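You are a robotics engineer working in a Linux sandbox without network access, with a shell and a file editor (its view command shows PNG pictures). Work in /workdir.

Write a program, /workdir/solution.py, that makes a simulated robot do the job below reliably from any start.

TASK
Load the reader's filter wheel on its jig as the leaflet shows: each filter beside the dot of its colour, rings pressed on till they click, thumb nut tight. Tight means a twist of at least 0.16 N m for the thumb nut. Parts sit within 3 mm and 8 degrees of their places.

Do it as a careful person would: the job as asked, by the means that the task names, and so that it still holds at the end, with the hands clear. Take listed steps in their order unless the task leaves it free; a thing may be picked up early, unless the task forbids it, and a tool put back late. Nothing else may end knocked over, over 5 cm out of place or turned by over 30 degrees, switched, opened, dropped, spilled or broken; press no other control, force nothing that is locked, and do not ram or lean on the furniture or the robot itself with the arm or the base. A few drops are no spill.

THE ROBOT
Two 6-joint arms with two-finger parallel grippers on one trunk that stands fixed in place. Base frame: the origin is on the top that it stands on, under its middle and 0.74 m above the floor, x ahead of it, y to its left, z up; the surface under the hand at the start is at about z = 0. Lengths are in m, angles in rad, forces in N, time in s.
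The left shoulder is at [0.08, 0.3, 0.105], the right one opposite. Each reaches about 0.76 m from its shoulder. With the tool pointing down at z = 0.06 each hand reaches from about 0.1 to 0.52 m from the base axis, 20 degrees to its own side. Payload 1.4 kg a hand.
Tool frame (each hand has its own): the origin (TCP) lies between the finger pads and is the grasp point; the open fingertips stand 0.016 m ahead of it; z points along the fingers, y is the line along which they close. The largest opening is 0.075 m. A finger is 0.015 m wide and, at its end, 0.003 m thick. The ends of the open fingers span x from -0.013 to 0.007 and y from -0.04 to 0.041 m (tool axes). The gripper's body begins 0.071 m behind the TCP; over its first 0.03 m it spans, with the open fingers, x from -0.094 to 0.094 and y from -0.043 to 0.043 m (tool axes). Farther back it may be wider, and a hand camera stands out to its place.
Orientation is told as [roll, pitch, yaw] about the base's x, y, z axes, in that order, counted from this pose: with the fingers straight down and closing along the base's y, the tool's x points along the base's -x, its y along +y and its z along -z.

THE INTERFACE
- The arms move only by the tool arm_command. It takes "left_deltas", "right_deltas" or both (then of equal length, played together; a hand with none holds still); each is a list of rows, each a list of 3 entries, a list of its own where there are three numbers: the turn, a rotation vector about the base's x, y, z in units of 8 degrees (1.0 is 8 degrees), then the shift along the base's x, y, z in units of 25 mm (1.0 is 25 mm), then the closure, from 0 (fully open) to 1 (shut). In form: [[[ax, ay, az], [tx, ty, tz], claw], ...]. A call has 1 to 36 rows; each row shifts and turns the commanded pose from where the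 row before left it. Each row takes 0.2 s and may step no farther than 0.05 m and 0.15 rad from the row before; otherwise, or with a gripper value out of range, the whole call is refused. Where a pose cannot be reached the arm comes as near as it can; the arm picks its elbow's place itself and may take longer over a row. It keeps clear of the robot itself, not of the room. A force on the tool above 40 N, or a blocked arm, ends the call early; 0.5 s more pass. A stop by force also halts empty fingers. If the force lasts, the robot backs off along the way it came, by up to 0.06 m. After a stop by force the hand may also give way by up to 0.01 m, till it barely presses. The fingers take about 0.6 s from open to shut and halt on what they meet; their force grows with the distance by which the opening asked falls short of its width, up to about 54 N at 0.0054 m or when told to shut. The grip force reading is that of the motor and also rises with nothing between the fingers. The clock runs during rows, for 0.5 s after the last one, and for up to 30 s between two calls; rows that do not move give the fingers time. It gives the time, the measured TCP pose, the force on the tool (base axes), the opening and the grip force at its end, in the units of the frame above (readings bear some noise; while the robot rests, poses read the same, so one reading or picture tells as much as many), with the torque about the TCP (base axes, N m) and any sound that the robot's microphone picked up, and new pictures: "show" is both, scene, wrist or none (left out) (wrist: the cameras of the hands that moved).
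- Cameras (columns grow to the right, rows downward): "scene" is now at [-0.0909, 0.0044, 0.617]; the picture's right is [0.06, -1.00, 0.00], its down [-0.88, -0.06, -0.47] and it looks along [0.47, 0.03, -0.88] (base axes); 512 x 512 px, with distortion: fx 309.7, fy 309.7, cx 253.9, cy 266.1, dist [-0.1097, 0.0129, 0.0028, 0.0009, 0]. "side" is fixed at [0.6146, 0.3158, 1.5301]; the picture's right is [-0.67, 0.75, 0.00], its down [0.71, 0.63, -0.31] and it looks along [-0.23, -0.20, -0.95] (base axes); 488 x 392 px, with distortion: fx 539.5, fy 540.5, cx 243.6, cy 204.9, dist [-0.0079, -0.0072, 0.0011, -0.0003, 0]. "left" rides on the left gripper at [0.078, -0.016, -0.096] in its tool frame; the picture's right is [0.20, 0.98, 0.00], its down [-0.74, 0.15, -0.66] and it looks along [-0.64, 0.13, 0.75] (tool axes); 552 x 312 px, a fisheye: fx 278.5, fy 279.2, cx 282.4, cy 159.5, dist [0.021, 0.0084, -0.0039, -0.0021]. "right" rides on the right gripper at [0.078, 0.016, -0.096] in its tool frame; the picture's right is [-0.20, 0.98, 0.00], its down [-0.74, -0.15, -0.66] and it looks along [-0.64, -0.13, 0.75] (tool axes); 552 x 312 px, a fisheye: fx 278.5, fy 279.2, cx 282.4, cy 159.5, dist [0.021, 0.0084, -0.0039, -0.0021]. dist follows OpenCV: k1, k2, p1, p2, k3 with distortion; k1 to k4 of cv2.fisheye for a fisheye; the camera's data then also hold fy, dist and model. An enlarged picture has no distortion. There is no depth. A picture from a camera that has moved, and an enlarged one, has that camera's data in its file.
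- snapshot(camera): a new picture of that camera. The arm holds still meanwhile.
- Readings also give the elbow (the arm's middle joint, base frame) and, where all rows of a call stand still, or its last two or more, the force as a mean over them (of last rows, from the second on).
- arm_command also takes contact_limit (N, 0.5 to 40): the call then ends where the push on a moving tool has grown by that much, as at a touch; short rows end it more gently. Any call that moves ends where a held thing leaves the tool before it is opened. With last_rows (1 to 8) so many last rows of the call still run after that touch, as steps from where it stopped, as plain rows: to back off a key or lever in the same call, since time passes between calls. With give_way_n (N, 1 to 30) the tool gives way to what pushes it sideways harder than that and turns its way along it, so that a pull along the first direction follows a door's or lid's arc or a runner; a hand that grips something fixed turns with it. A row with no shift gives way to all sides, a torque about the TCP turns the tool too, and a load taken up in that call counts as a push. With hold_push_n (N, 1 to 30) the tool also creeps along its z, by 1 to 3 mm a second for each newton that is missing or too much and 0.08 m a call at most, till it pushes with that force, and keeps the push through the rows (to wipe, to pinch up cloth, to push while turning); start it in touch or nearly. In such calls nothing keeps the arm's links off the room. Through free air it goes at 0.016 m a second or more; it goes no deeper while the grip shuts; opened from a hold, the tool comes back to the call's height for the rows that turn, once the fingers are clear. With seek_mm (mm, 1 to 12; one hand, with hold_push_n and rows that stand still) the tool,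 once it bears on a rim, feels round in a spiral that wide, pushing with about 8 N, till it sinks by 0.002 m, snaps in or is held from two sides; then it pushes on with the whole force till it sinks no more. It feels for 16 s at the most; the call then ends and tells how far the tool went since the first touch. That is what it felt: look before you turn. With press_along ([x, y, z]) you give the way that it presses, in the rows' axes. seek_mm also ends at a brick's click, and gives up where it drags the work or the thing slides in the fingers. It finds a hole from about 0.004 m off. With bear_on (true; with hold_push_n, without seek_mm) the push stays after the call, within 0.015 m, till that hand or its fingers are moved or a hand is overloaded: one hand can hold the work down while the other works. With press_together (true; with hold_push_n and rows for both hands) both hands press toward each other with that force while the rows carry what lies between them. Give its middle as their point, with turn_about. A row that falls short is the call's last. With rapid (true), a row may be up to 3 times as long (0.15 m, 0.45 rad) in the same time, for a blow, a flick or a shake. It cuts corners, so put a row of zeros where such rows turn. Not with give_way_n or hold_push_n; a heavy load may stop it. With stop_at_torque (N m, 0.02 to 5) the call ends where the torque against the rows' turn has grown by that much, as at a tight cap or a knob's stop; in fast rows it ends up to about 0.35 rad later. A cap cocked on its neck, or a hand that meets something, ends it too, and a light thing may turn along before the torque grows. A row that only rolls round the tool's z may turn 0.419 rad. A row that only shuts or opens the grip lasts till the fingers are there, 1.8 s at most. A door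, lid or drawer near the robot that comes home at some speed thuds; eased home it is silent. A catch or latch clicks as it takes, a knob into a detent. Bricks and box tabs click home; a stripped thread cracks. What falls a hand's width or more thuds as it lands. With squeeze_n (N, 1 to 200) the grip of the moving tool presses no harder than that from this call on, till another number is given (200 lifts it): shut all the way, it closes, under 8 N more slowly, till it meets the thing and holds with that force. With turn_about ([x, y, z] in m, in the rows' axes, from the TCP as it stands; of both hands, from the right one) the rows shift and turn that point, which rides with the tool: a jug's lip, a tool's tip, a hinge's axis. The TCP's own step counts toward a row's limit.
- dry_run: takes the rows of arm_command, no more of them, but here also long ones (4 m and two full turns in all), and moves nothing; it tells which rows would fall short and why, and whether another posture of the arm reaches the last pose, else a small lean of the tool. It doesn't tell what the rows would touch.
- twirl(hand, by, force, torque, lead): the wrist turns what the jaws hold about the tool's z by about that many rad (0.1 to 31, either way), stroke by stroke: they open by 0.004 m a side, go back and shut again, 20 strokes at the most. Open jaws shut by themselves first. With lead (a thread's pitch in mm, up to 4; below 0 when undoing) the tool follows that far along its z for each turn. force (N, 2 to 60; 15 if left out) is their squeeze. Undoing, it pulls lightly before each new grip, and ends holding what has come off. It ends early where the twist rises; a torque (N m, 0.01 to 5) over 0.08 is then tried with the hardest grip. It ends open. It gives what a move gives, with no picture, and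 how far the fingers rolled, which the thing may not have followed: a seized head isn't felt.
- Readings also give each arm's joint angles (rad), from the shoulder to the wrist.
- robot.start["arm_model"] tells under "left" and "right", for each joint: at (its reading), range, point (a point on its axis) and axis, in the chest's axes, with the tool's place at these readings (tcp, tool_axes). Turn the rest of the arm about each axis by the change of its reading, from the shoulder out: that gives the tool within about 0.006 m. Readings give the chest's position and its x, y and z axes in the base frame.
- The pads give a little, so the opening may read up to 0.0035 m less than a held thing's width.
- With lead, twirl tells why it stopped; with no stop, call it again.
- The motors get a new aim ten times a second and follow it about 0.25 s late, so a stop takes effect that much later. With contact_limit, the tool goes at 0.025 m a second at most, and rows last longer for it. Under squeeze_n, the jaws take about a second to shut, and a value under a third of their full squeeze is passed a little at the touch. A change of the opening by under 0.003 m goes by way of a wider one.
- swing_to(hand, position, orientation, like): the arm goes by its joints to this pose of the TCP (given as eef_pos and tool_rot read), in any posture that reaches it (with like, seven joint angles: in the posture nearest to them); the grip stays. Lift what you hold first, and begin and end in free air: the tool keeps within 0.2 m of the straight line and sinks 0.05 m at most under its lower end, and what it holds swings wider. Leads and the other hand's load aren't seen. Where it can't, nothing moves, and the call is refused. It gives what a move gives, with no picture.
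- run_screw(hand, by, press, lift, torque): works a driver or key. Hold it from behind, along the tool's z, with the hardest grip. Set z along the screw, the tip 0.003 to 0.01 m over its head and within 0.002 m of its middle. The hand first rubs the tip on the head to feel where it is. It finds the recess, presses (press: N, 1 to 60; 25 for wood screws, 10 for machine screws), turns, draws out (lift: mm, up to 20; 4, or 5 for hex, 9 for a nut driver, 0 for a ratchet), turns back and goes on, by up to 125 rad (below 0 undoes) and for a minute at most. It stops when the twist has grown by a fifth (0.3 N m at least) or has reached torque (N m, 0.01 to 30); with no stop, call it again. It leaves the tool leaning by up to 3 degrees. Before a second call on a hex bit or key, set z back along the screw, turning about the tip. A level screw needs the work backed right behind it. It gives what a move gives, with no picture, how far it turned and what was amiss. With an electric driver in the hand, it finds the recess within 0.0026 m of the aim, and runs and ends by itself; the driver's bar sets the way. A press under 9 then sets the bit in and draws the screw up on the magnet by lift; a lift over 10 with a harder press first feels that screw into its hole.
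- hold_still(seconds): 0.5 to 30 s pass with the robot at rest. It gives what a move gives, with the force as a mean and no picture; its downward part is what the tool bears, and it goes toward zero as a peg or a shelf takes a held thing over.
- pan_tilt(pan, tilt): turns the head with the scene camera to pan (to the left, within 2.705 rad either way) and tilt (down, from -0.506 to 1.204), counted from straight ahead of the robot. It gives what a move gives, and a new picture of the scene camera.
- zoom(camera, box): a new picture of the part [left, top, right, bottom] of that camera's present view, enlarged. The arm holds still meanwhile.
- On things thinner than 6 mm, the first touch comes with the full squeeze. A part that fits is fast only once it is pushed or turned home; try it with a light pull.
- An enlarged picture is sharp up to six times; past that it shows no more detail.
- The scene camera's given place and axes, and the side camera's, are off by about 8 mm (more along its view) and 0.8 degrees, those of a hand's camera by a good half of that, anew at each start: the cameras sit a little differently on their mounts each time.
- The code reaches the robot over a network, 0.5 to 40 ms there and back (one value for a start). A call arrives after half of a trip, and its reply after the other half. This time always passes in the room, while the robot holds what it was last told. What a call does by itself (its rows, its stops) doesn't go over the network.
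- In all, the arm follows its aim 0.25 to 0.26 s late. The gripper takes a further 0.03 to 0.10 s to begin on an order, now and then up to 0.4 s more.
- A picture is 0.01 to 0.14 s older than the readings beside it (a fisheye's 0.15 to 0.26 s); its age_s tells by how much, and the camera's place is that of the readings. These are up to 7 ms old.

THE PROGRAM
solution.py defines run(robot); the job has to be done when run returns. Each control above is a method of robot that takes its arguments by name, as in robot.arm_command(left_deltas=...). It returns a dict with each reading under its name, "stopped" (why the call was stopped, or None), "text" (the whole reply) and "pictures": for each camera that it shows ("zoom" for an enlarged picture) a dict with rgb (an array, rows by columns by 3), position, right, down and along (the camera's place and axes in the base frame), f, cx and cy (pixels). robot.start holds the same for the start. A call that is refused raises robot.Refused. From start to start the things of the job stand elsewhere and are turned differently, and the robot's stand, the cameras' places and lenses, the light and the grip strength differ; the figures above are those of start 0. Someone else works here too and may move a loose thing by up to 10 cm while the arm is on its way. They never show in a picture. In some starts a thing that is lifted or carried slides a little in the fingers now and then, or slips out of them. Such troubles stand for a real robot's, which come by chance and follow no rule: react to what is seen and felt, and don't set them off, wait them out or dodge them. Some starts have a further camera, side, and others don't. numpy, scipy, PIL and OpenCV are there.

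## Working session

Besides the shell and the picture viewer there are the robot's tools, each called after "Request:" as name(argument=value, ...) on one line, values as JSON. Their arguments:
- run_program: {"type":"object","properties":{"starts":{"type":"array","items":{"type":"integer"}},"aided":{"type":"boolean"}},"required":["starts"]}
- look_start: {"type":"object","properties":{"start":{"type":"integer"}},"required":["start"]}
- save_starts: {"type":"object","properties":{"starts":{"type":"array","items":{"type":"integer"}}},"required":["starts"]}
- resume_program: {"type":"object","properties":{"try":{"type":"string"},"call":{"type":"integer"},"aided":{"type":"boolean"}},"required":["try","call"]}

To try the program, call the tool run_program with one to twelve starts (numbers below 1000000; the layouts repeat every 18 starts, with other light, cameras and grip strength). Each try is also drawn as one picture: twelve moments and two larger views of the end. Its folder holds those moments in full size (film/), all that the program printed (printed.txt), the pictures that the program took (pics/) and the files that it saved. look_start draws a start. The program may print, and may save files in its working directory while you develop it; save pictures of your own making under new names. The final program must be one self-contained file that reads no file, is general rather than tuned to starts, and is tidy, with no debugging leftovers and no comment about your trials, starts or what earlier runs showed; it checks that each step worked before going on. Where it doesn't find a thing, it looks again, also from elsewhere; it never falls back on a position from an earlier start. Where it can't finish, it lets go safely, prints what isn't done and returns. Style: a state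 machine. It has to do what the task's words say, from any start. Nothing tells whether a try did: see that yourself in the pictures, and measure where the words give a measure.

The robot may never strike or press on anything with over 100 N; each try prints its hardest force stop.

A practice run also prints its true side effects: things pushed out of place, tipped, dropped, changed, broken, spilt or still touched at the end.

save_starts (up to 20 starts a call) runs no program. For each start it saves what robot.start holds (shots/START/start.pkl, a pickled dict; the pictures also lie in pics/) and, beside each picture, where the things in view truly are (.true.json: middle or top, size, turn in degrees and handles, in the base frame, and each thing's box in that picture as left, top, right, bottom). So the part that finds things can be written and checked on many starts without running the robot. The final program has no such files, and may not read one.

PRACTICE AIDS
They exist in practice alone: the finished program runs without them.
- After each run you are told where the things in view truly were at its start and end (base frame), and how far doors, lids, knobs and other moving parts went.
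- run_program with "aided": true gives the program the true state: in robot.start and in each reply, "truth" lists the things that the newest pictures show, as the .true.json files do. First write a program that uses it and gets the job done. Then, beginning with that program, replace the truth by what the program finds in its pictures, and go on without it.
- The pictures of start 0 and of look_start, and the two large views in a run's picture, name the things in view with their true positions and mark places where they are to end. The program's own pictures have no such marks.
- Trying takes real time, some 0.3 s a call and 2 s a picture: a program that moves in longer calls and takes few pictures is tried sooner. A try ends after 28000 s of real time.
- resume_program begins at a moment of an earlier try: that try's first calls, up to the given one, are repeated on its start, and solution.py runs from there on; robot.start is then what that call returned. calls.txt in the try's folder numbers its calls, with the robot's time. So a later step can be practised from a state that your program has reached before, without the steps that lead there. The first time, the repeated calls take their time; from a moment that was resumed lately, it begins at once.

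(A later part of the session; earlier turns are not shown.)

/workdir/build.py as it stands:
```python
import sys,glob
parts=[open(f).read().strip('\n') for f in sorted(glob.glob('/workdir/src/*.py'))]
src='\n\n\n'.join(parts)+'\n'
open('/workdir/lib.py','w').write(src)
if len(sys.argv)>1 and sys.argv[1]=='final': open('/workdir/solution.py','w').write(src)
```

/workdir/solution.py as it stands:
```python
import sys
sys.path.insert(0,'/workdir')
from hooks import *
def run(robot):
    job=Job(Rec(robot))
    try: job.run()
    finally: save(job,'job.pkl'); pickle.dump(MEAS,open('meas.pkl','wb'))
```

```bash
cd /workdir && cat src/f_bench.py
```

```text
# ---------------------------------------------------------------- the bench: looking, and keeping clear

# How unsure a pose is at first, and how far it may change unnoticed, by where the thing is.
ON_TABLE = spread((0.1, 0.1, 20), (30, 30, 0.2))
PUSHED = spread((0.05, 0.05, 4), (6, 6, 0.1))
ROLLED = spread(6, 4)
SEATED = spread((3, 3, 4), 2)
GRIPPED = spread((0.5, 1.0, 0.7), (1.0, 0.4, 0.7))
SLIPPED = spread((1, 4, 2), (2, 0.3, 2))
TURNED = spread((0.01, 0.01, 2), 0.01)
FIXED = spread(0.01, 0.01)
PICTURE_NOISE = np.diag(spread(0.1, 0.12) ** 2)
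EDGE_ERROR = 0.12 * MM
# How much of a thing's outline has to show for it to count as seen, and for there to be no doubt how it lies.
SEEN, SURE = 0.45, 0.65


class Head:
    """The head with the scene camera."""

    side = "scene"

    def __init__(self, robot, belief):
        self.robot, self.lens = robot, robot.start["pictures"]["scene"]
        self.camera = Body(belief, self, np.eye(4), spread(0.7, (5, 5, 9)))
        self.belief = belief

    def pose(self):
        return camera_pose(self.lens)

    def effect(self, point):
        return np.zeros((6, len(self.belief.mean)))

    def face(self, point):
        """Turns to the point and returns the whole view."""
        way = point - self.pose()[:3, 3]
        tilt = np.clip(np.arctan2(-way[2], norm(way[:2])), 0, 1.2)
        lens = self.robot.pan_tilt(pan=float(np.arctan2(way[1], way[0])), tilt=float(tilt))["pictures"]["scene"]
        matrix = np.array([[lens["f"], 0, lens["cx"]], [0, lens["f"], lens["cy"]], [0, 0, 1]])
        self.lens, straight = lens, cv2.undistort(lens["rgb"], matrix, np.array(lens.get("dist", np.zeros(5))))
        return View({**lens, "rgb": straight}, self.camera)

    def sees(self, point):
        middle = np.array(self.lens["rgb"].shape[1::-1]) / 2
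        return (np.abs(lens_pixel(self.lens, apply(inv(self.pose()), point)) - middle) < middle / 2).all()


class Clutter:
    """A map, in the jig's frame, of where something that isn't part of the job stands on the table."""

    CELL, REACH, HEIGHT = 4 * MM, 1.0, 0.135

    def __init__(self, jig, views, things, feet):
        ticks = np.arange(-self.REACH, self.REACH, self.CELL)
        cells = np.stack(np.meshgrid(ticks, ticks, [0.0], indexing="ij"), axis=-1)[:, :, 0]
        places, x, y = apply(jig.pose(), cells), cells[..., 0], cells[..., 1]
        eye = views[0].pose[:3, 3]
        # The jig, its leaflet, the parts and the arms' flat feet are known by name.
        known = (np.abs(x) < 0.1) & (np.abs(y) < 0.11) | (x < -0.11) & (np.abs(y) < 0.24)
        beside = np.zeros(known.shape, bool)
        for foot in feet:
            known |= (np.abs(places - foot) < (0.1, 0.15, 1)).all(axis=-1)
        for thing in things:
            shadow = (thing.place() - eye) * (1, 1, 0) * thing.kind.height / eye[2] / 2
            gap = np.linalg.norm(places - thing.place() - shadow, axis=-1) - thing.kind.radius - norm(shadow)
            known, beside = known | (gap < 4 * MM), beside | (gap < (0.07 if thing is jig else 0.02))
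        taken = ~known & ~self.bare(views, places, beside & ~known)
        solid = cv2.morphologyEx(taken.astype(np.uint8), cv2.MORPH_OPEN, np.ones((3, 3), np.uint8))
        outside, inside = (cv2.distanceTransform(mask, cv2.DIST_L2, 5) for mask in (1 - solid, solid))
        self.jig, self.distances = jig, (outside - inside) * self.CELL

    @staticmethod
    def bare(views, places, sample):
        """The places where some view shows the table, whose tint is the commonest among the sample."""
        shown, light = [], []
        for view in views:
            view.pose = view.mount @ view.camera.local()
            pixels = view.pixels(places)
            shown.append(view.shows(pixels.reshape(-1, 2)).reshape(sample.shape))
            light.append(np.log(np.maximum(view.sample(pixels), 1)))
        shown, light = np.array(shown), np.array(light)
        tints = light[..., ::2] - light[..., 1:2]
        some = tints[shown & sample][::(shown & sample).sum() // 800 + 1]
        commonest = some[(np.linalg.norm(some - some[:, None], axis=-1) < 0.05).sum(axis=0).argmax()]
        alike = shown & (np.linalg.norm(tints - commonest, axis=-1) < 0.09)
        return (alike & (light[..., 1] > np.median(light[alike & sample, 1]) - 0.6)).any(axis=0)

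    def gaps(self, points):
        local = apply(inv(self.jig.pose()), points)
        cell = np.clip(np.round((local[..., :2] + self.REACH) / self.CELL).astype(int), 0, len(self.distances) - 1)
        return to_block(self.distances[cell[..., 0], cell[..., 1]], local[..., 2] - self.HEIGHT)


def to_block(sideways, above):
    """The distance from a block that stands on the table, below zero inside it."""
    return np.where((sideways > 0) & (above > 0), np.hypot(sideways, above), np.maximum(sideways, above))


class Bench:
    """All that is known of the table and what stands on it."""

    def __init__(self, robot):
        self.robot, self.belief = robot, Belief()
        self.head = Head(robot, self.belief)
        self.arms = [Arm(robot, side, self.belief) for side in ("left", "right")]
        self.things, self.jig, self.clutter = [], None, None
        self.mirages = []           # where a tumbled part seemed to be, but wasn't on a closer look

    def loose(self, kind=None, colour=""):
        """The parts of that kind and colour, or all parts, that are known to stand about."""
        return [thing for thing in self.things if thing.parent is None
                and (thing.kind in PARTS if kind is None else thing.kind is kind and thing.colour == colour)]

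    def forget(self, thing):
        thing.attach(None, thing.pose(), ON_TABLE)
        self.things = [other for other in self.things if other is not thing]

    def view(self, owner, point, radius):
        """An enlarged picture of what lies within radius of point, by the head's or a hand's camera."""
        lens, local = owner.lens, apply(inv(owner.camera.pose()), point)
        size = np.array(lens["rgb"].shape[1::-1])
        half = np.clip(lens["f"] * np.arctan(radius / norm(local)), size[0] / 12, size[0] / 2.5)
        keep = np.minimum(half, size / 2)
        middle = np.clip(lens_pixel(lens, local), keep, size - keep)
        box = np.r_[np.maximum(middle - half, 0), np.minimum(middle + half, size)].astype(int)
        return View(self.robot.zoom(camera=owner.side, box=box.tolist())["pictures"]["zoom"], owner.camera)

    def gaze(self, point, radius):
        """A view by the head's camera."""
        if not self.head.sees(point):
            self.head.face(point)
        return self.view(self.head, point, radius)

    def look(self, arm, point, radius):
        """A view by the arm's camera, with the arm's fingers marked in it."""
        view = self.view(arm, point, radius)
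        for corners in finger_pieces(arm.opening):
            view.cover(apply(arm.pose(), corners))
        return view

    def close_up(self, arm, thing):
        return self.look(arm, thing.waist(), thing.kind.radius + thing.kind.margin)

    def match(self, body, shape, view, slack):
        """Looks for a body's shape in a view; slack is how far it may have moved."""
        view.pose, guess, axes = view.camera.pose(), body.pose(), turned(body.base())
        effect = body.effect(guess[:3, 3]) - view.camera.effect(guess[:3, 3])
        doubt = effect @ self.belief.cov @ effect.T + axes @ np.diag(slack ** 2) @ axes.T + PICTURE_NOISE
        hidden = self.screen(view, guess[:3, 3], body)
        match = Matcher(view, shape, guess, doubt, hidden).best()
        if match is not None and match.share <= SURE:
            match = Matcher(view, shape, guess, doubt + np.diag(spread(0.6, 2) ** 2), hidden).beat(match, 0.12)
        if match is not None and body is self.jig and match.count > 100:
            # The plate's shadow and its lower edges can pass for its outline.
            match = Matcher(view, shape, match.pose, np.diag(spread(1.5, 4) ** 2), hidden).beat(match, 0.06)
        return match

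    def screen(self, view, place, body=None):
        """A test for which points near place the things other than body hide from the view."""
        eye = view.pose[:3, 3]
        others = [(thing.kind.shape, inv(thing.pose())) for thing in self.things
                  if thing is not body and norm(thing.place() - place) < 0.22]

        def hidden(points):
            out = np.zeros(len(points), bool)
            for shape, frame in others:
                out |= shape.hides(apply(frame, points), apply(frame, eye), 0.6 * MM)
            return out
        return hidden

    def learn(self, body, view, match, slack, only_news=False):
        """Takes a match into the belief. One that surprises is put down to the body's having moved."""
        origin = body.place()
        effect = body.effect(origin) - view.camera.effect(origin)
        miss, noise = difference(match.pose, body.pose()) + match.rest, match.noise + PICTURE_NOISE
        if isinstance(body, Thing):
            blur, ray = EDGE_ERROR / body.kind.radius, origin - view.pose[:3, 3]
            noise[:3, :3] += np.eye(3) * (2 * blur) ** 2
            noise[3:, 3:] += np.outer(ray, ray) * (blur / 2) ** 2
        if self.belief.surprise(effect, miss, noise) > 20 or only_news and norm(miss[3:]) > 2 * MM:
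            self.belief.widen(body.block, slack)
        elif only_news:
            return
        if self.belief.surprise(effect, miss, noise) > 20 and isinstance(view.camera.parent, Arm):
            self.belief.widen(view.camera.parent.local, 1.5 * Arm.LOCAL_DOUBT)
        self.belief.update(effect, miss, noise)

    def sight(self, thing, view, slack, only_news=False, strict=False):
        """Finds a known thing in a view and learns from it; tells whether it is there."""
        match = self.match(thing, thing.kind.shape, view, slack)
        if match is None or match.share < (SURE if strict else SEEN) or match.count < 30:
            return False
        if thing.parent is None and thing.kind is not JIG and colour_name(view, thing.kind, match.pose) != thing.colour:
            return False
        if thing.kind.mark and slack[3:].max() > MM and turn_to_mark(view, thing.kind, match.pose):
            return False
        if not (only_news and self.fits_unmoved(thing, view, match)):
            self.learn(thing, view, match, slack, only_news)
        return True

    def fits_unmoved(self, thing, view, rival):
        """Whether the thing fits as well where it was. Seen end on, a part looks the same tipped either way."""
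        match = self.match(thing, thing.kind.shape, view, FIXED)
        if match is None or match.share < rival.share - 0.06:
            return False
        step = difference(match.pose, thing.pose())
        return norm(step[:3]) < 2 * DEG and norm(step[3:]) < MM

    def take_bearings(self, landmark, view):
        """Sights the jig or the wheel on it. If a hand doesn't see it in its place, that is put down to the arm."""
        arm, before = view.camera.parent, self.belief.cov.copy()
        slack = FIXED if landmark is self.jig else TURNED
        if arm is self.head:
            return self.sight(landmark, view, slack)
        arm.has_bearings = self.sight(landmark, view, slack)
        if not arm.has_bearings:
            self.belief.widen(arm.block, Arm.MODEL_DOUBT)
            self.belief.widen(arm.local, 8 * Arm.LOCAL_DOUBT)
            arm.has_bearings = self.sight(landmark, view, slack)
        if not arm.has_bearings:
            self.belief.cov = before
        return arm.has_bearings

    def calibrate(self, arm):
        """Finds how the arm's camera sits by where it shows the fingers."""
        fingers = Body(self.belief, arm, np.eye(4), FIXED)
        view = self.view(arm, apply(arm.pose(), (0, 0, 0.004)), 0.058)
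        match = self.match(fingers, fingers_shape(arm.opening), view, FIXED)
        if match is None or match.share < 0.6:
            return False
        self.learn(fingers, view, match, FIXED)
        return True

    def vacant(self, place, radius):
        """Whether something of that radius could stand at place, going by what is known."""
        if self.jig is not None:
            x, y, _ = apply(inv(self.jig.pose()), place)
            if (abs(x) < 0.075 + radius / 2 and abs(y) < 0.085 + radius / 2) or (x < -0.15 and abs(y) < 0.24):
                return False
        return all(norm((thing.place() - place)[:2]) > thing.kind.radius + radius - 0.006
                   for thing in self.things if thing.parent is None and thing is not self.jig)

    def add(self, kind, colour, view, match, on_table):
        frame = upright(match.pose[:3, 3] * (1, 1, 0), yaw_of(match.pose)) if on_table else match.pose
        self.things.append(Thing(self.belief, kind, colour, frame, ON_TABLE if on_table else 1.5 * ROLLED))
        self.learn(self.things[-1], view, match, FIXED)

    def scan(self, view, middle, reach, kinds):
        """Adds the things of these kinds that a view shows upright on the table within reach of middle."""
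        found = []
        for kind in kinds:
            for spot in spots(view, kind, middle, reach):
                frame = upright([*spot, 0])
                if not self.vacant(frame[:3, 3], kind.radius) or colour_name(view, kind, frame) is None:
                    continue
                # The camera may be higher or lower than believed, which puts the thing farther or nearer.
                rise, ray = view.camera.effect(frame[:3, 3])[5], frame[:3, 3] - view.pose[:3, 3]
                doubt = np.diag(spread((0.5, 0.5, 2), (3, 3, 2)) ** 2)
                doubt[3:, 3:] += np.outer(ray, ray) * (rise @ self.belief.cov @ rise) / ray[2] ** 2
                match = fit_anew(view, kind, frame, doubt)
                if match is None or match.share < (0.62 if kind.radius > 0.05 else 0.72) or match.count < 30:
                    continue
                # Upside down, a ring has much the same outline.
                other = kind is RING and fit_anew(view, kind, kind.resting(frame[:3, 3], rot((np.pi, 0, 0))), doubt)
                if not other or other.share < match.share:
                    found.append((match, kind, colour_name(view, kind, match.pose)))
        for match, kind, colour in sorted(found, key=lambda entry: -entry[0].share):
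            if colour is not None and self.vacant(match.pose[:3, 3], kind.radius):
                self.add(kind, colour, view, match, True)

    def comb(self, view, middle, reach, kind, colours):
        """Adds the part of this kind and one of these colours that a view shows best, however and wherever it lies."""
        eye, found = view.pose[:3, 3], []
        for guesses in tumbled_spots(view, kind, middle, reach):
            for rank, (ray, rotation) in enumerate(guesses):
                frame = self.settle(kind, rotation, eye, ray)
                if frame is None or colour_name(view, kind, frame) not in colours or self.taken(kind, frame, eye):
                    continue
                doubt = np.diag(spread(7, 2) ** 2)
                doubt[3:, 3:] += np.outer(ray, ray) * (kind.radius / 4) ** 2
                match = fit_anew(view, kind, frame, doubt, self.screen(view, frame[:3, 3]))
                if match is not None and match.share > SURE and match.count > 45:
                    found.append(match)
                elif kind is RING and rank > 1 and (match is None or match.share < 0.4):
                    break       # much else has a ring's colour
        for match in sorted(found, key=lambda match: -match.count * (1 - 0.35 / match.share)):
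            colour, whole = colour_name(view, kind, match.pose), view.frames(view.pixels(kind.rims(match.pose))).all()
            if whole and colour in colours and not self.taken(kind, match.pose, eye):
                if kind is FILTER and lean_of(match.pose) > kind.most_lean:
                    turn = match.pose @ pose(rotation=rot((np.pi, 0, 0)))
                    match.pose = kind.about(apply(match.pose, UP * kind.waist), turn)
                self.add(kind, colour, view, match, lean_of(match.pose) < UPRIGHT and match.pose[2, 3] < 4 * MM)
                return True
        return False

    def settle(self, kind, rotation, eye, ray):
        """The pose in which a part, turned so and with its waist on the line of sight, rests on what is known."""
        if ray[2] > -0.2:
            return None
        places = eye + np.outer((np.arange(0, 0.08, MM) - eye[2]) / ray[2], ray)
        free = self.clearance(places[:, None] + kind.rims(kind.about(np.zeros(3), rotation))) > -MM
        return kind.about(places[free.argmax()], rotation) if free.any() else None

    def taken(self, kind, frame, eye):
        """Whether what shows at frame is the leaflet, the clutter, a part that is known already or a known mirage."""
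        waist = apply(frame, UP * kind.waist)
        ray = (waist - eye) / norm(waist - eye)
        x, y, _ = apply(inv(self.jig.pose()), waist - ray * waist[2] / ray[2])
        known = self.mirages + [thing.waist() for thing in self.things if thing.kind is kind]
        return ((x < -0.145 and abs(y) < 0.24) or self.elbow_room(waist[None]) < 0
                or any(norm(np.cross(place - eye, ray)) < 7 * MM for place in known))

    def find_again(self, thing, view):
        """Sights a loose part. If it isn't there as it was, it is forgotten and looked for nearby, lying any way."""
        waist, astray = thing.waist(), thing.astray
        if not self.sight(thing, view, ROLLED if astray else PUSHED, strict=astray):
            self.forget(thing)
            if not self.comb(view, waist, 0.04, thing.kind, [thing.colour]) and astray:
                self.mirages.append(waist)

    def refresh(self, view, middle, reach):
        """Brings what is known of the loose parts within reach of middle up to date."""
        for thing in self.loose():
            if norm((thing.place() - middle)[:2]) < reach + thing.kind.radius and self.in_plain_sight(thing, view):
                self.find_again(thing, view)
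        self.scan(view, middle, reach + 0.03, PARTS)

    def in_plain_sight(self, thing, view):
        points = ring_of_points(thing.pose(), thing.kind.radius, thing.kind.bulk[0][1])
        return (view.shows(view.pixels(points)) & ~self.screen(view, thing.place(), thing)(points)).mean() > 0.85

    def clearance(self, points, ignored=(), table=True):
        """The least distance to the table and the known things on it for each set of points (sets x points x 3)."""
        def to_cylinder(local, radius, height):
            sideways = np.hypot(local[..., 0], local[..., 1]) - radius
            return to_block(sideways, np.abs(local[..., 2] - height / 2) - height / 2)

        gaps = [to_cylinder(points, 0.06, 0.7), points[..., 2] + (0 if table else 1)]
        for arm in self.arms:
            local = points - arm.chain.foot
            gaps.append(to_block((np.abs(local[..., :2]) - (0.035, 0.1)).max(axis=-1), local[..., 2] - 0.005))
            if arm not in ignored:
                gaps.append(to_cylinder(local, 0.07, 0.3))
        if self.jig is not None:
            x, y, z = np.moveaxis(apply(inv(self.jig.pose()), points), -1, 0)
            plate = to_block(np.maximum(np.abs(x) - 0.08, np.abs(y) - 0.09), z - 0.008)
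            leaflet = np.maximum.reduce([0.87 * (x + 0.135 + 0.55 * z), np.abs(y) - 0.22, z - 0.27])
            gaps += [plate, leaflet]
        low, high = points.min(axis=(0, 1)) - 0.1, points.max(axis=(0, 1)) + 0.1
        for thing in self.things:
            if thing not in ignored and (low < thing.place()).all() and (thing.place() < high).all():
                local = apply(inv(thing.pose()), points)
                gaps += [to_cylinder(local, *cylinder) for cylinder in thing.kind.bulk]
        return np.min([gap.min(axis=-1) for gap in gaps], axis=0)

    def elbow_room(self, points):
        """The same for all that isn't known by name; till that is mapped, it may be anywhere."""
        gaps = points[..., 2] - Clutter.HEIGHT if self.clutter is None else self.clutter.gaps(points)
        return gaps.min(axis=-1)
```

```bash
cd /workdir && python3 build.py final && wc solution.py && python3 -c "import solution; print('ok')" && grep -n "open(\|import \|print(" solution.py && cp solution.py old/final049.py
```

```text
  2152  13018 108864 solution.py
ok
8:from dataclasses import dataclass
9:from enum import Enum, auto
10:from itertools import product
12:import cv2
13:import numpy as np
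14:from scipy.spatial.transform import Rotation
1649:        print("Not done: " + ", ".join(undone) if undone else "The filter wheel is loaded.")
```

Request:
run_program(starts=[50,51,52,53,54,55,56,57,58,59,60,61])

```text
start 50: the program ran to its end; ended at 966 s after 427 calls; force stops 0; side effects: none; picture: runs/049_start50/film.png
truly, at the start (base frame, m): filter wheel middle [0.254, 0.232, 0.013], turned 39.0 degrees; purple filter middle [0.249, -0.174, 0.009], turned -115.0 degrees; blue filter middle [0.159, -0.184, 0.009], turned -105.0 degrees; green filter middle [0.306, -0.249, 0.009], turned 155.0 degrees; yellow filter middle [0.231, -0.338, 0.009], turned 115.0 degrees; orange filter middle [0.122, -0.113, 0.009], turned 150.0 degrees; red filter middle [0.292, -0.006, 0.009], turned 44.0 degrees; dust cover middle [0.453, 0.273, 0.009], turned -93.0 degrees; retaining ring middle [0.295, -0.103, 0.008], turned -33.0 degrees; retaining ring middle [0.396, -0.252, 0.008], turned 89.0 degrees; retaining ring middle [0.343, -0.345, 0.008], turned 0.0 degrees; retaining ring middle [0.368, -0.159, 0.008], turned -84.0 degrees; retaining ring middle [0.468, -0.182, 0.008], turned 73.0 degrees; retaining ring middle [0.53, -0.363, 0.008], turned -47.0 degrees; thumb nut middle [0.433, 0.148, 0.012], turned 136.0 degrees; red sample tube middle [0.268, -0.431, 0.065], turned -90.0 degrees
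truly, at the end (base frame, m): filter wheel middle [0.387, 0.02, 0.027], turned -90.0 degrees; purple filter middle [0.387, -0.033, 0.026], turned -116.0 degrees; blue filter middle [0.432, -0.006, 0.026], turned -85.0 degrees; green filter middle [0.432, 0.046, 0.026], turned -175.0 degrees; yellow filter middle [0.387, 0.072, 0.026], turned 135.0 degrees; orange filter middle [0.342, 0.046, 0.026], turned -179.0 degrees; red filter middle [0.342, -0.006, 0.026], turned 74.0 degrees; dust cover middle [0.387, 0.02, 0.049], turned -133.0 degrees; retaining ring middle [0.342, -0.006, 0.03], turned -23.0 degrees; retaining ring middle [0.432, -0.006, 0.03], turned 99.0 degrees; retaining ring middle [0.342, 0.046, 0.03], turned 60.0 degrees; retaining ring middle [0.432, 0.046, 0.03], turned -74.0 degrees; retaining ring middle [0.387, -0.032, 0.03], turned 63.0 degrees; retaining ring middle [0.387, 0.072, 0.03], turned 14.0 degrees; thumb nut middle [0.387, 0.02, 0.069], turned 133.0 degrees; blue sample tube middle [0.268, -0.557, 0.065], turned -90.0 degrees
The filter wheel is loaded.

start 51: the program ran to its end; ended at 2353 s after 1093 calls; force stops 0; side effects: none; picture: runs/049_start51/film.png
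truly, at the start (base frame, m): filter wheel middle [0.163, 0.111, 0.013], turned 82.0 degrees; purple filter middle [0.276, -0.212, 0.009], turned 178.0 degrees; blue filter middle [0.222, -0.046, 0.009], turned 177.0 degrees; green filter middle [0.344, -0.292, 0.009], turned -49.0 degrees; yellow filter middle [0.16, -0.366, 0.009], turned -79.0 degrees; orange filter middle [0.107, -0.189, 0.009], turned -7.0 degrees; red filter middle [0.225, -0.178, 0.009], turned -50.0 degrees; dust cover middle [0.444, 0.22, 0.009], turned -72.0 degrees; retaining ring middle [0.375, -0.222, 0.008], turned -100.0 degrees; retaining ring middle [0.474, -0.197, 0.008], turned -30.0 degrees; retaining ring middle [0.283, -0.403, 0.008], turned 68.0 degrees; retaining ring middle [0.463, -0.268, 0.008], turned 14.0 degrees; retaining ring middle [0.561, -0.364, 0.008], turned -25.0 degrees; retaining ring middle [0.383, -0.377, 0.008], turned -58.0 degrees; thumb nut middle [0.484, 0.042, 0.012], turned -16.0 degrees; red sample tube middle [0.268, -0.531, 0.065], turned -90.0 degrees
truly, at the end (base frame, m): filter wheel middle [0.387, -0.08, 0.027], turned -91.0 degrees; purple filter middle [0.387, -0.131, 0.026], turned -172.0 degrees; blue filter middle [0.432, -0.106, 0.026], turned 147.0 degrees; green filter middle [0.432, -0.054, 0.026], turned -21.0 degrees; yellow filter middle [0.387, -0.028, 0.026], turned 40.0 degrees; orange filter middle [0.342, -0.053, 0.026], turned 3.0 degrees; red filter middle [0.342, -0.105, 0.026], turned -80.0 degrees; dust cover middle [0.388, -0.08, 0.049], turned -114.0 degrees; retaining ring middle [0.342, -0.105, 0.03], turned -70.0 degrees; retaining ring middle [0.388, -0.028, 0.03], turned 10.0 degrees; retaining ring middle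 [0.387, -0.132, 0.03], turned 108.0 degrees; retaining ring middle [0.432, -0.106, 0.03], turned 44.0 degrees; retaining ring middle [0.432, -0.054, 0.03], turned 14.0 degrees; retaining ring middle [0.342, -0.053, 0.03], turned 1.0 degrees; thumb nut middle [0.527, -0.002, 0.014], turned 68.0 degrees; red sample tube middle [0.268, -0.531, 0.065], turned -90.0 degrees
Not done: nut

start 52: the program ran to its end; ended at 886 s after 408 calls; force stops 0; side effects: none; picture: runs/049_start52/film.png
truly, at the start (base frame, m): filter wheel middle [0.165, 0.14, 0.013], turned -123.0 degrees; purple filter middle [0.212, -0.123, 0.009], turned 21.0 degrees; blue filter middle [0.194, -0.042, 0.009], turned -143.0 degrees; green filter middle [0.302, -0.198, 0.009], turned 35.0 degrees; yellow filter middle [0.313, -0.281, 0.009], turned -4.0 degrees; orange filter middle [0.159, -0.15, 0.009], turned 12.0 degrees; red filter middle [0.285, -0.119, 0.009], turned -85.0 degrees; dust cover middle [0.531, 0.343, 0.009], turned -160.0 degrees; retaining ring middle [0.357, -0.114, 0.008], turned 51.0 degrees; retaining ring middle [0.376, -0.196, 0.008], turned 72.0 degrees; retaining ring middle [0.459, -0.26, 0.008], turned 81.0 degrees; retaining ring middle [0.428, -0.105, 0.008], turned -96.0 degrees; retaining ring middle [0.48, -0.191, 0.008], turned 4.0 degrees; retaining ring middle [0.383, -0.37, 0.008], turned 153.0 degrees; thumb nut middle [0.452, 0.186, 0.012], turned -60.0 degrees; red sample tube middle [0.268, -0.431, 0.065], turned -90.0 degrees
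truly, at the end (base frame, m): filter wheel middle [0.387, 0.02, 0.027], turned -90.0 degrees; purple filter middle [0.387, -0.032, 0.026], turned 11.0 degrees; blue filter middle [0.432, -0.006, 0.026], turned -113.0 degrees; green filter middle [0.432, 0.046, 0.026], turned 56.0 degrees; yellow filter middle [0.387, 0.072, 0.026], turned 46.0 degrees; orange filter middle [0.342, 0.046, 0.026], turned 53.0 degrees; red filter middle [0.342, -0.006, 0.026], turned -75.0 degrees; dust cover middle [0.387, 0.021, 0.049], turned 161.0 degrees; retaining ring middle [0.342, -0.006, 0.03], turned 71.0 degrees; retaining ring middle [0.342, 0.046, 0.03], turned 102.0 degrees; retaining ring middle [0.387, -0.032, 0.03], turned 81.0 degrees; retaining ring middle [0.432, -0.006, 0.03], turned -106.0 degrees; retaining ring middle [0.387, 0.072, 0.03], turned 44.0 degrees; retaining ring middle [0.432, 0.046, 0.03], turned -87.0 degrees; thumb nut middle [0.387, 0.02, 0.069], turned -72.0 degrees; blue sample tube middle [0.268, -0.557, 0.065], turned -90.0 degrees
The filter wheel is loaded.

start 53: the program ran to its end; ended at 1008 s after 467 calls; force stops 0; side effects: none; picture: runs/049_start53/film.png
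truly, at the start (base frame, m): filter wheel middle [0.17, 0.107, 0.013], turned -39.0 degrees; purple filter middle [0.192, -0.328, 0.009], turned -98.0 degrees; blue filter middle [0.231, -0.244, 0.009], turned 20.0 degrees; green filter middle [0.272, -0.373, 0.009], turned 10.0 degrees; yellow filter middle [0.151, -0.519, 0.009], turned -164.0 degrees; orange filter middle [0.146, -0.307, 0.009], turned -27.0 degrees; red filter middle [0.142, -0.201, 0.009], turned -76.0 degrees; dust cover middle [0.386, 0.181, 0.009], turned -117.0 degrees; retaining ring middle [0.23, -0.162, 0.008], turned 137.0 degrees; retaining ring middle [0.344, -0.339, 0.008], turned -74.0 degrees; retaining ring middle [0.439, -0.426, 0.008], turned 10.0 degrees; retaining ring middle [0.418, -0.279, 0.008], turned -25.0 degrees; retaining ring middle [0.347, -0.403, 0.008], turned -70.0 degrees; retaining ring middle [0.509, -0.498, 0.008], turned -155.0 degrees; thumb nut middle [0.409, 0.008, 0.012], turned -85.0 degrees; wheel leaflet middle [0.572, -0.152, 0.133], turned -93.0 degrees
truly, at the end (base frame, m): filter wheel middle [0.337, -0.13, 0.027], turned -90.0 degrees; purple filter middle [0.337, -0.182, 0.026], turned -28.0 degrees; blue filter middle [0.382, -0.155, 0.026], turned 40.0 degrees; green filter middle [0.382, -0.104, 0.026], turned 59.0 degrees; yellow filter middle [0.337, -0.078, 0.026], turned 46.0 degrees; orange filter middle [0.292, -0.103, 0.026], turned -8.0 degrees; red filter middle [0.292, -0.156, 0.026], turned -66.0 degrees; dust cover middle [0.337, -0.129, 0.049], turned -165.0 degrees; retaining ring middle [0.337, -0.182, 0.03], turned 137.0 degrees; retaining ring middle [0.292, -0.104, 0.03], turned -15.0 degrees; retaining ring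 middle [0.382, -0.156, 0.03], turned 70.0 degrees; retaining ring middle [0.337, -0.078, 0.03], turned 14.0 degrees; retaining ring middle [0.292, -0.156, 0.03], turned -21.0 degrees; retaining ring middle [0.382, -0.104, 0.03], turned -105.0 degrees; thumb nut middle [0.337, -0.13, 0.069], turned -108.0 degrees; blue sample tube middle [0.218, -0.665, 0.065], turned -90.0 degrees
The filter wheel is loaded.

start 54: the program ran to its end; ended at 947 s after 435 calls; force stops 0; side effects: none; picture: runs/049_start54/film.png
truly, at the start (base frame, m): filter wheel middle [0.215, 0.226, 0.013], turned -70.0 degrees; purple filter middle [0.323, -0.171, 0.009], turned -94.0 degrees; blue filter middle [0.172, 0.016, 0.009], turned -176.0 degrees; green filter middle [0.301, -0.293, 0.009], turned -134.0 degrees; yellow filter middle [0.296, -0.218, 0.009], turned -156.0 degrees; orange filter middle [0.179, -0.111, 0.009], turned -31.0 degrees; red filter middle [0.209, -0.055, 0.009], turned -135.0 degrees; dust cover middle [0.475, 0.35, 0.009], turned 66.0 degrees; retaining ring middle [0.406, -0.138, 0.008], turned -6.0 degrees; retaining ring middle [0.397, -0.203, 0.008], turned -101.0 degrees; retaining ring middle [0.416, -0.308, 0.008], turned -70.0 degrees; retaining ring middle [0.488, -0.029, 0.008], turned 19.0 degrees; retaining ring middle [0.466, -0.174, 0.008], turned -5.0 degrees; retaining ring middle [0.564, -0.239, 0.008], turned -28.0 degrees; thumb nut middle [0.479, 0.153, 0.012], turned -127.0 degrees; red sample tube middle [0.268, -0.431, 0.065], turned -90.0 degrees
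truly, at the end (base frame, m): filter wheel middle [0.387, 0.02, 0.027], turned -91.0 degrees; purple filter middle [0.386, -0.033, 0.026], turned -85.0 degrees; blue filter middle [0.432, -0.007, 0.026], turned -146.0 degrees; green filter middle [0.432, 0.045, 0.026], turned -94.0 degrees; yellow filter middle [0.387, 0.072, 0.026], turned -127.0 degrees; orange filter middle [0.342, 0.046, 0.026], turned -2.0 degrees; red filter middle [0.341, -0.006, 0.026], turned -145.0 degrees; dust cover middle [0.387, 0.02, 0.049], turned 16.0 degrees; retaining ring middle [0.386, -0.032, 0.03], turned -16.0 degrees; retaining ring middle [0.387, 0.072, 0.03], turned -72.0 degrees; retaining ring middle [0.341, -0.006, 0.03], turned -21.0 degrees; retaining ring middle [0.431, -0.007, 0.03], turned 29.0 degrees; retaining ring middle [0.342, 0.046, 0.03], turned 25.0 degrees; retaining ring middle [0.432, 0.045, 0.03], turned 2.0 degrees; thumb nut middle [0.387, 0.02, 0.069], turned -130.0 degrees; blue sample tube middle [0.268, -0.557, 0.065], turned -90.0 degrees
The filter wheel is loaded.

start 55: the program ran to its end; ended at 961 s after 444 calls; force stops 0; side effects: none; picture: runs/049_start55/film.png
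truly, at the start (base frame, m): filter wheel middle [0.176, 0.142, 0.013], turned -55.0 degrees; purple filter middle [0.316, -0.239, 0.009], turned -112.0 degrees; blue filter middle [0.28, -0.133, 0.009], turned 58.0 degrees; green filter middle [0.468, -0.243, 0.009], turned -4.0 degrees; yellow filter middle [0.237, -0.3, 0.009], turned 43.0 degrees; orange filter middle [0.337, -0.295, 0.009], turned 162.0 degrees; red filter middle [0.337, -0.147, 0.009], turned -169.0 degrees; dust cover middle [0.373, 0.325, 0.009], turned -83.0 degrees; retaining ring middle [0.438, -0.093, 0.008], turned -37.0 degrees; retaining ring middle [0.393, -0.213, 0.008], turned -81.0 degrees; retaining ring middle [0.409, -0.281, 0.008], turned -93.0 degrees; retaining ring middle [0.458, -0.17, 0.008], turned 11.0 degrees; retaining ring middle [0.593, -0.242, 0.008], turned 79.0 degrees; retaining ring middle [0.475, -0.306, 0.008], turned 40.0 degrees; thumb nut middle [0.328, 0.122, 0.012], turned -58.0 degrees; red sample tube middle [0.268, -0.431, 0.065], turned -90.0 degrees
truly, at the end (base frame, m): filter wheel middle [0.387, 0.02, 0.027], turned -91.0 degrees; purple filter middle [0.386, -0.032, 0.026], turned -83.0 degrees; blue filter middle [0.432, -0.006, 0.026], turned 79.0 degrees; green filter middle [0.432, 0.046, 0.026], turned 26.0 degrees; yellow filter middle [0.387, 0.073, 0.026], turned 57.0 degrees; orange filter middle [0.342, 0.047, 0.026], turned -148.0 degrees; red filter middle [0.342, -0.005, 0.026], turned -149.0 degrees; dust cover middle [0.387, 0.02, 0.049], turned -123.0 degrees; retaining ring middle [0.386, -0.032, 0.03], turned -88.0 degrees; retaining ring middle [0.387, 0.072, 0.03], turned -41.0 degrees; retaining ring middle [0.432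, -0.006, 0.03], turned -73.0 degrees; retaining ring middle [0.342, 0.047, 0.03], turned 41.0 degrees; retaining ring middle [0.432, 0.046, 0.03], turned 98.0 degrees; retaining ring middle [0.342, -0.005, 0.03], turned 89.0 degrees; thumb nut middle [0.387, 0.02, 0.069], turned -51.0 degrees; rotor bucket middle [0.252, -0.905, 0.045], turned -90.0 degrees
The filter wheel is loaded.

start 56: the program ran to its end; ended at 911 s after 409 calls; force stops 0; side effects: none; picture: runs/049_start56/film.png
truly, at the start (base frame, m): filter wheel middle [0.227, 0.161, 0.013], turned 76.0 degrees; purple filter middle [0.302, -0.154, 0.009], turned -29.0 degrees; blue filter middle [0.225, 0.037, 0.009], turned -126.0 degrees; green filter middle [0.324, -0.314, 0.009], turned -68.0 degrees; yellow filter middle [0.224, -0.308, 0.009], turned -148.0 degrees; orange filter middle [0.139, -0.118, 0.009], turned 96.0 degrees; red filter middle [0.276, -0.093, 0.009], turned 175.0 degrees; dust cover middle [0.403, 0.338, 0.009], turned -90.0 degrees; retaining ring middle [0.376, -0.09, 0.008], turned -101.0 degrees; retaining ring middle [0.398, -0.198, 0.008], turned -109.0 degrees; retaining ring middle [0.312, -0.24, 0.008], turned 32.0 degrees; retaining ring middle [0.438, -0.123, 0.008], turned -83.0 degrees; retaining ring middle [0.511, -0.24, 0.008], turned -6.0 degrees; retaining ring middle [0.478, -0.361, 0.008], turned -76.0 degrees; thumb nut middle [0.362, 0.186, 0.012], turned -166.0 degrees; red sample tube middle [0.268, -0.431, 0.065], turned -90.0 degrees
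truly, at the end (base frame, m): filter wheel middle [0.387, 0.02, 0.027], turned -89.0 degrees; purple filter middle [0.387, -0.032, 0.026], turned -18.0 degrees; blue filter middle [0.432, -0.006, 0.026], turned -106.0 degrees; green filter middle [0.431, 0.046, 0.026], turned -28.0 degrees; yellow filter middle [0.386, 0.071, 0.026], turned -68.0 degrees; orange filter middle [0.341, 0.045, 0.026], turned 136.0 degrees; red filter middle [0.342, -0.007, 0.026], turned -174.0 degrees; dust cover middle [0.386, 0.019, 0.049], turned -138.0 degrees; retaining ring middle [0.431, 0.046, 0.03], turned -71.0 degrees; retaining ring middle [0.341, 0.045, 0.03], turned -79.0 degrees; retaining ring middle [0.342, -0.007, 0.03], turned 72.0 degrees; retaining ring middle [0.432, -0.006, 0.03], turned -83.0 degrees; retaining ring middle [0.386, 0.072, 0.03], turned 33.0 degrees; retaining ring middle [0.387, -0.032, 0.03], turned -57.0 degrees; thumb nut middle [0.387, 0.02, 0.069], turned -168.0 degrees; blue sample tube middle [0.268, -0.557, 0.065], turned -90.0 degrees
The filter wheel is loaded.

start 57: the program ran to its end; ended at 938 s after 426 calls; force stops 0; side effects: none; picture: runs/049_start57/film.png
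truly, at the start (base frame, m): filter wheel middle [0.252, 0.205, 0.013], turned -33.0 degrees; purple filter middle [0.323, -0.201, 0.009], turned 154.0 degrees; blue filter middle [0.228, -0.108, 0.009], turned 132.0 degrees; green filter middle [0.26, -0.38, 0.009], turned 6.0 degrees; yellow filter middle [0.244, -0.175, 0.009], turned -109.0 degrees; orange filter middle [0.294, -0.308, 0.009], turned 163.0 degrees; red filter middle [0.212, -0.029, 0.009], turned 77.0 degrees; dust cover middle [0.395, 0.408, 0.009], turned 85.0 degrees; retaining ring middle [0.365, -0.094, 0.008], turned -33.0 degrees; retaining ring middle [0.407, -0.242, 0.008], turned -99.0 degrees; retaining ring middle [0.418, -0.324, 0.008], turned 98.0 degrees; retaining ring middle [0.471, -0.104, 0.008], turned 67.0 degrees; retaining ring middle [0.504, -0.232, 0.008], turned -152.0 degrees; retaining ring middle [0.556, -0.329, 0.008], turned -119.0 degrees; thumb nut middle [0.481, 0.115, 0.012], turned -66.0 degrees; red sample tube middle [0.268, -0.431, 0.065], turned -90.0 degrees
truly, at the end (base frame, m): filter wheel middle [0.387, 0.02, 0.027], turned -90.0 degrees; purple filter middle [0.387, -0.032, 0.026], turned 174.0 degrees; blue filter middle [0.432, -0.006, 0.026], turned 162.0 degrees; yellow filter middle [0.387, 0.071, 0.026], turned -69.0 degrees; orange filter middle [0.342, 0.045, 0.026], turned -147.0 degrees; red filter middle [0.342, -0.007, 0.026], turned 67.0 degrees; dust cover middle [0.387, 0.019, 0.049], turned 25.0 degrees; retaining ring middle [0.432, 0.046, 0.03], turned -3.0 degrees; retaining ring middle [0.342, -0.007, 0.03], turned -59.0 degrees; retaining ring middle [0.342, 0.045, 0.03], turned 148.0 degrees; retaining ring middle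 [0.387, -0.032, 0.03], turned 57.0 degrees; retaining ring middle [0.387, 0.072, 0.03], turned -112.0 degrees; retaining ring middle [0.432, -0.006, 0.03], turned -98.0 degrees; thumb nut middle [0.387, 0.02, 0.069], turned -68.0 degrees; tube block middle [0.267, -0.495, 0.025], turned -90.0 degrees; rotor bucket middle [0.252, -0.905, 0.045], turned -90.0 degrees
The filter wheel is loaded.

start 58: the program ran to its end; ended at 959 s after 432 calls; force stops 0; side effects: none; picture: runs/049_start58/film.png
truly, at the start (base frame, m): filter wheel middle [0.205, 0.227, 0.013], turned -87.0 degrees; purple filter middle [0.316, -0.233, 0.009], turned 0.0 degrees; blue filter middle [0.181, -0.038, 0.009], turned 160.0 degrees; green filter middle [0.251, -0.368, 0.009], turned -125.0 degrees; yellow filter middle [0.211, -0.279, 0.009], turned -59.0 degrees; orange filter middle [0.106, -0.2, 0.009], turned -95.0 degrees; red filter middle [0.261, -0.151, 0.009], turned -23.0 degrees; dust cover middle [0.424, 0.24, 0.009], turned -96.0 degrees; retaining ring middle [0.33, -0.107, 0.008], turned -116.0 degrees; retaining ring middle [0.414, -0.223, 0.008], turned -174.0 degrees; retaining ring middle [0.36, -0.336, 0.008], turned 59.0 degrees; retaining ring middle [0.459, -0.135, 0.008], turned -22.0 degrees; retaining ring middle [0.601, -0.244, 0.008], turned -149.0 degrees; retaining ring middle [0.485, -0.33, 0.008], turned 16.0 degrees; thumb nut middle [0.487, 0.051, 0.012], turned -88.0 degrees; red sample tube middle [0.268, -0.431, 0.065], turned -90.0 degrees
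truly, at the end (base frame, m): filter wheel middle [0.387, 0.02, 0.027], turned -91.0 degrees; purple filter middle [0.386, -0.032, 0.026], turned 19.0 degrees; blue filter middle [0.432, -0.007, 0.026], turned -170.0 degrees; green filter middle [0.433, 0.045, 0.026], turned 104.0 degrees; yellow filter middle [0.388, 0.072, 0.026], turned 22.0 degrees; orange filter middle [0.343, 0.046, 0.026], turned -77.0 degrees; red filter middle [0.342, -0.006, 0.026], turned -13.0 degrees; dust cover middle [0.386, 0.02, 0.049], turned -126.0 degrees; retaining ring middle [0.386, -0.032, 0.03], turned -106.0 degrees; retaining ring middle [0.342, -0.005, 0.03], turned -134.0 degrees; retaining ring middle [0.432, -0.007, 0.03], turned 89.0 degrees; retaining ring middle [0.342, 0.047, 0.03], turned 8.0 degrees; retaining ring middle [0.433, 0.045, 0.03], turned -129.0 degrees; retaining ring middle [0.388, 0.072, 0.03], turned 65.0 degrees; thumb nut middle [0.387, 0.02, 0.069], turned -121.0 degrees; blue sample tube middle [0.268, -0.557, 0.065], turned -90.0 degrees
The filter wheel is loaded.

start 59: the program ran to its end; ended at 885 s after 413 calls; force stops 0; side effects: none; picture: runs/049_start59/film.png
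truly, at the start (base frame, m): filter wheel middle [0.316, 0.212, 0.013], turned -72.0 degrees; purple filter middle [0.251, -0.137, 0.009], turned -130.0 degrees; blue filter middle [0.227, 0.046, 0.009], turned -102.0 degrees; green filter middle [0.238, -0.316, 0.009], turned 22.0 degrees; yellow filter middle [0.221, -0.186, 0.009], turned 174.0 degrees; orange filter middle [0.103, -0.182, 0.009], turned 95.0 degrees; red filter middle [0.272, -0.009, 0.009], turned 69.0 degrees; dust cover middle [0.523, 0.378, 0.009], turned -25.0 degrees; retaining ring middle [0.345, -0.09, 0.008], turned 124.0 degrees; retaining ring middle [0.33, -0.207, 0.008], turned 70.0 degrees; retaining ring middle [0.397, -0.23, 0.008], turned -85.0 degrees; retaining ring middle [0.467, -0.116, 0.008], turned 156.0 degrees; retaining ring middle [0.478, -0.19, 0.008], turned -128.0 degrees; retaining ring middle [0.528, -0.292, 0.008], turned -133.0 degrees; thumb nut middle [0.466, 0.161, 0.012], turned 55.0 degrees; red sample tube middle [0.268, -0.431, 0.065], turned -90.0 degrees
truly, at the end (base frame, m): filter wheel middle [0.387, 0.02, 0.027], turned -90.0 degrees; purple filter middle [0.387, -0.032, 0.026], turned -130.0 degrees; blue filter middle [0.432, -0.006, 0.026], turned -121.0 degrees; green filter middle [0.431, 0.046, 0.026], turned 33.0 degrees; yellow filter middle [0.386, 0.072, 0.026], turned -147.0 degrees; orange filter middle [0.342, 0.046, 0.026], turned 115.0 degrees; red filter middle [0.342, -0.007, 0.026], turned 69.0 degrees; dust cover middle [0.386, 0.02, 0.049], turned -75.0 degrees; retaining ring middle [0.432, 0.046, 0.03], turned 163.0 degrees; retaining ring middle [0.342, 0.046, 0.03], turned 100.0 degrees; retaining ring middle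 [0.342, -0.006, 0.03], turned -45.0 degrees; retaining ring middle [0.387, -0.032, 0.03], turned 147.0 degrees; retaining ring middle [0.432, -0.006, 0.03], turned -118.0 degrees; retaining ring middle [0.387, 0.072, 0.03], turned -84.0 degrees; thumb nut middle [0.387, 0.02, 0.069], turned 42.0 degrees; tube block middle [0.267, -0.495, 0.025], turned -90.0 degrees
The filter wheel is loaded.

start 60: the program ran to its end; ended at 919 s after 425 calls; force stops 0; side effects: none; picture: runs/049_start60/film.png
truly, at the start (base frame, m): filter wheel middle [0.253, 0.225, 0.013], turned -52.0 degrees; purple filter middle [0.207, -0.08, 0.009], turned 22.0 degrees; blue filter middle [0.289, -0.062, 0.009], turned -82.0 degrees; green filter middle [0.342, -0.371, 0.009], turned 101.0 degrees; yellow filter middle [0.207, -0.328, 0.009], turned 141.0 degrees; orange filter middle [0.125, -0.18, 0.009], turned -43.0 degrees; red filter middle [0.252, -0.146, 0.009], turned -140.0 degrees; dust cover middle [0.562, 0.389, 0.009], turned -44.0 degrees; retaining ring middle [0.324, -0.153, 0.008], turned -86.0 degrees; retaining ring middle [0.395, -0.183, 0.008], turned -102.0 degrees; retaining ring middle [0.409, -0.252, 0.008], turned -74.0 degrees; retaining ring middle [0.415, -0.118, 0.008], turned 106.0 degrees; retaining ring middle [0.497, -0.26, 0.008], turned 169.0 degrees; retaining ring middle [0.585, -0.291, 0.008], turned -163.0 degrees; thumb nut middle [0.425, 0.171, 0.012], turned 43.0 degrees; red sample tube middle [0.268, -0.431, 0.065], turned -90.0 degrees
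truly, at the end (base frame, m): filter wheel middle [0.387, 0.02, 0.027], turned -90.0 degrees; purple filter middle [0.387, -0.031, 0.026], turned 2.0 degrees; blue filter middle [0.432, -0.006, 0.026], turned -62.0 degrees; yellow filter middle [0.387, 0.073, 0.026], turned -129.0 degrees; orange filter middle [0.342, 0.046, 0.026], turned -24.0 degrees; red filter middle [0.342, -0.006, 0.026], turned -130.0 degrees; dust cover middle [0.388, 0.02, 0.049], turned -102.0 degrees; retaining ring middle [0.342, 0.046, 0.03], turned -66.0 degrees; retaining ring middle [0.342, -0.006, 0.03], turned -72.0 degrees; retaining ring middle [0.432, -0.006, 0.03], turned -63.0 degrees; retaining ring middle [0.387, -0.032, 0.03], turned 86.0 degrees; retaining ring middle [0.432, 0.046, 0.03], turned -121.0 degrees; retaining ring middle [0.387, 0.072, 0.03], turned -113.0 degrees; thumb nut middle [0.387, 0.02, 0.069], turned 30.0 degrees; red sample tube middle [0.268, -0.473, 0.065], turned -90.0 degrees; tube block middle [0.267, -0.495, 0.025], turned -90.0 degrees
The filter wheel is loaded.

start 61: the program ran to its end; ended at 937 s after 424 calls; force stops 0; side effects: none; picture: runs/049_start61/film.png
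truly, at the start (base frame, m): filter wheel middle [0.26, 0.251, 0.013], turned -42.0 degrees; purple filter middle [0.293, -0.184, 0.009], turned 76.0 degrees; blue filter middle [0.218, -0.089, 0.009], turned 136.0 degrees; green filter middle [0.299, -0.32, 0.009], turned -50.0 degrees; yellow filter middle [0.236, -0.236, 0.009], turned -60.0 degrees; orange filter middle [0.345, -0.24, 0.009], turned -93.0 degrees; red filter middle [0.258, 0.013, 0.009], turned 71.0 degrees; dust cover middle [0.464, 0.37, 0.009], turned 93.0 degrees; retaining ring middle [0.329, -0.11, 0.008], turned -63.0 degrees; retaining ring middle [0.408, -0.225, 0.008], turned -96.0 degrees; retaining ring middle [0.359, -0.362, 0.008], turned -68.0 degrees; retaining ring middle [0.403, -0.123, 0.008], turned 39.0 degrees; retaining ring middle [0.526, -0.284, 0.008], turned -22.0 degrees; retaining ring middle [0.475, -0.181, 0.008], turned 51.0 degrees; thumb nut middle [0.428, 0.133, 0.012], turned -176.0 degrees; red sample tube middle [0.268, -0.431, 0.065], turned -90.0 degrees
truly, at the end (base frame, m): filter wheel middle [0.387, 0.02, 0.027], turned -90.0 degrees; purple filter middle [0.387, -0.032, 0.026], turned 86.0 degrees; blue filter middle [0.432, -0.006, 0.026], turned 166.0 degrees; green filter middle [0.432, 0.046, 0.026], turned 0.0 degrees; yellow filter middle [0.387, 0.072, 0.026], turned -9.0 degrees; orange filter middle [0.342, 0.046, 0.026], turned -45.0 degrees; red filter middle [0.342, -0.007, 0.026], turned 60.0 degrees; dust cover middle [0.387, 0.02, 0.049], turned 37.0 degrees; retaining ring middle [0.432, -0.006, 0.03], turned -44.0 degrees; retaining ring middle [0.342, -0.006, 0.03], turned -57.0 degrees; retaining ring middle [0.432,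 0.046, 0.03], turned 52.0 degrees; retaining ring middle [0.342, 0.046, 0.03], turned 59.0 degrees; retaining ring middle [0.387, 0.072, 0.03], turned 28.0 degrees; retaining ring middle [0.387, -0.032, 0.03], turned 41.0 degrees; thumb nut middle [0.387, 0.02, 0.069], turned -179.0 degrees; tube block middle [0.267, -0.495, 0.025], turned -90.0 degrees
The filter wheel is loaded.
```

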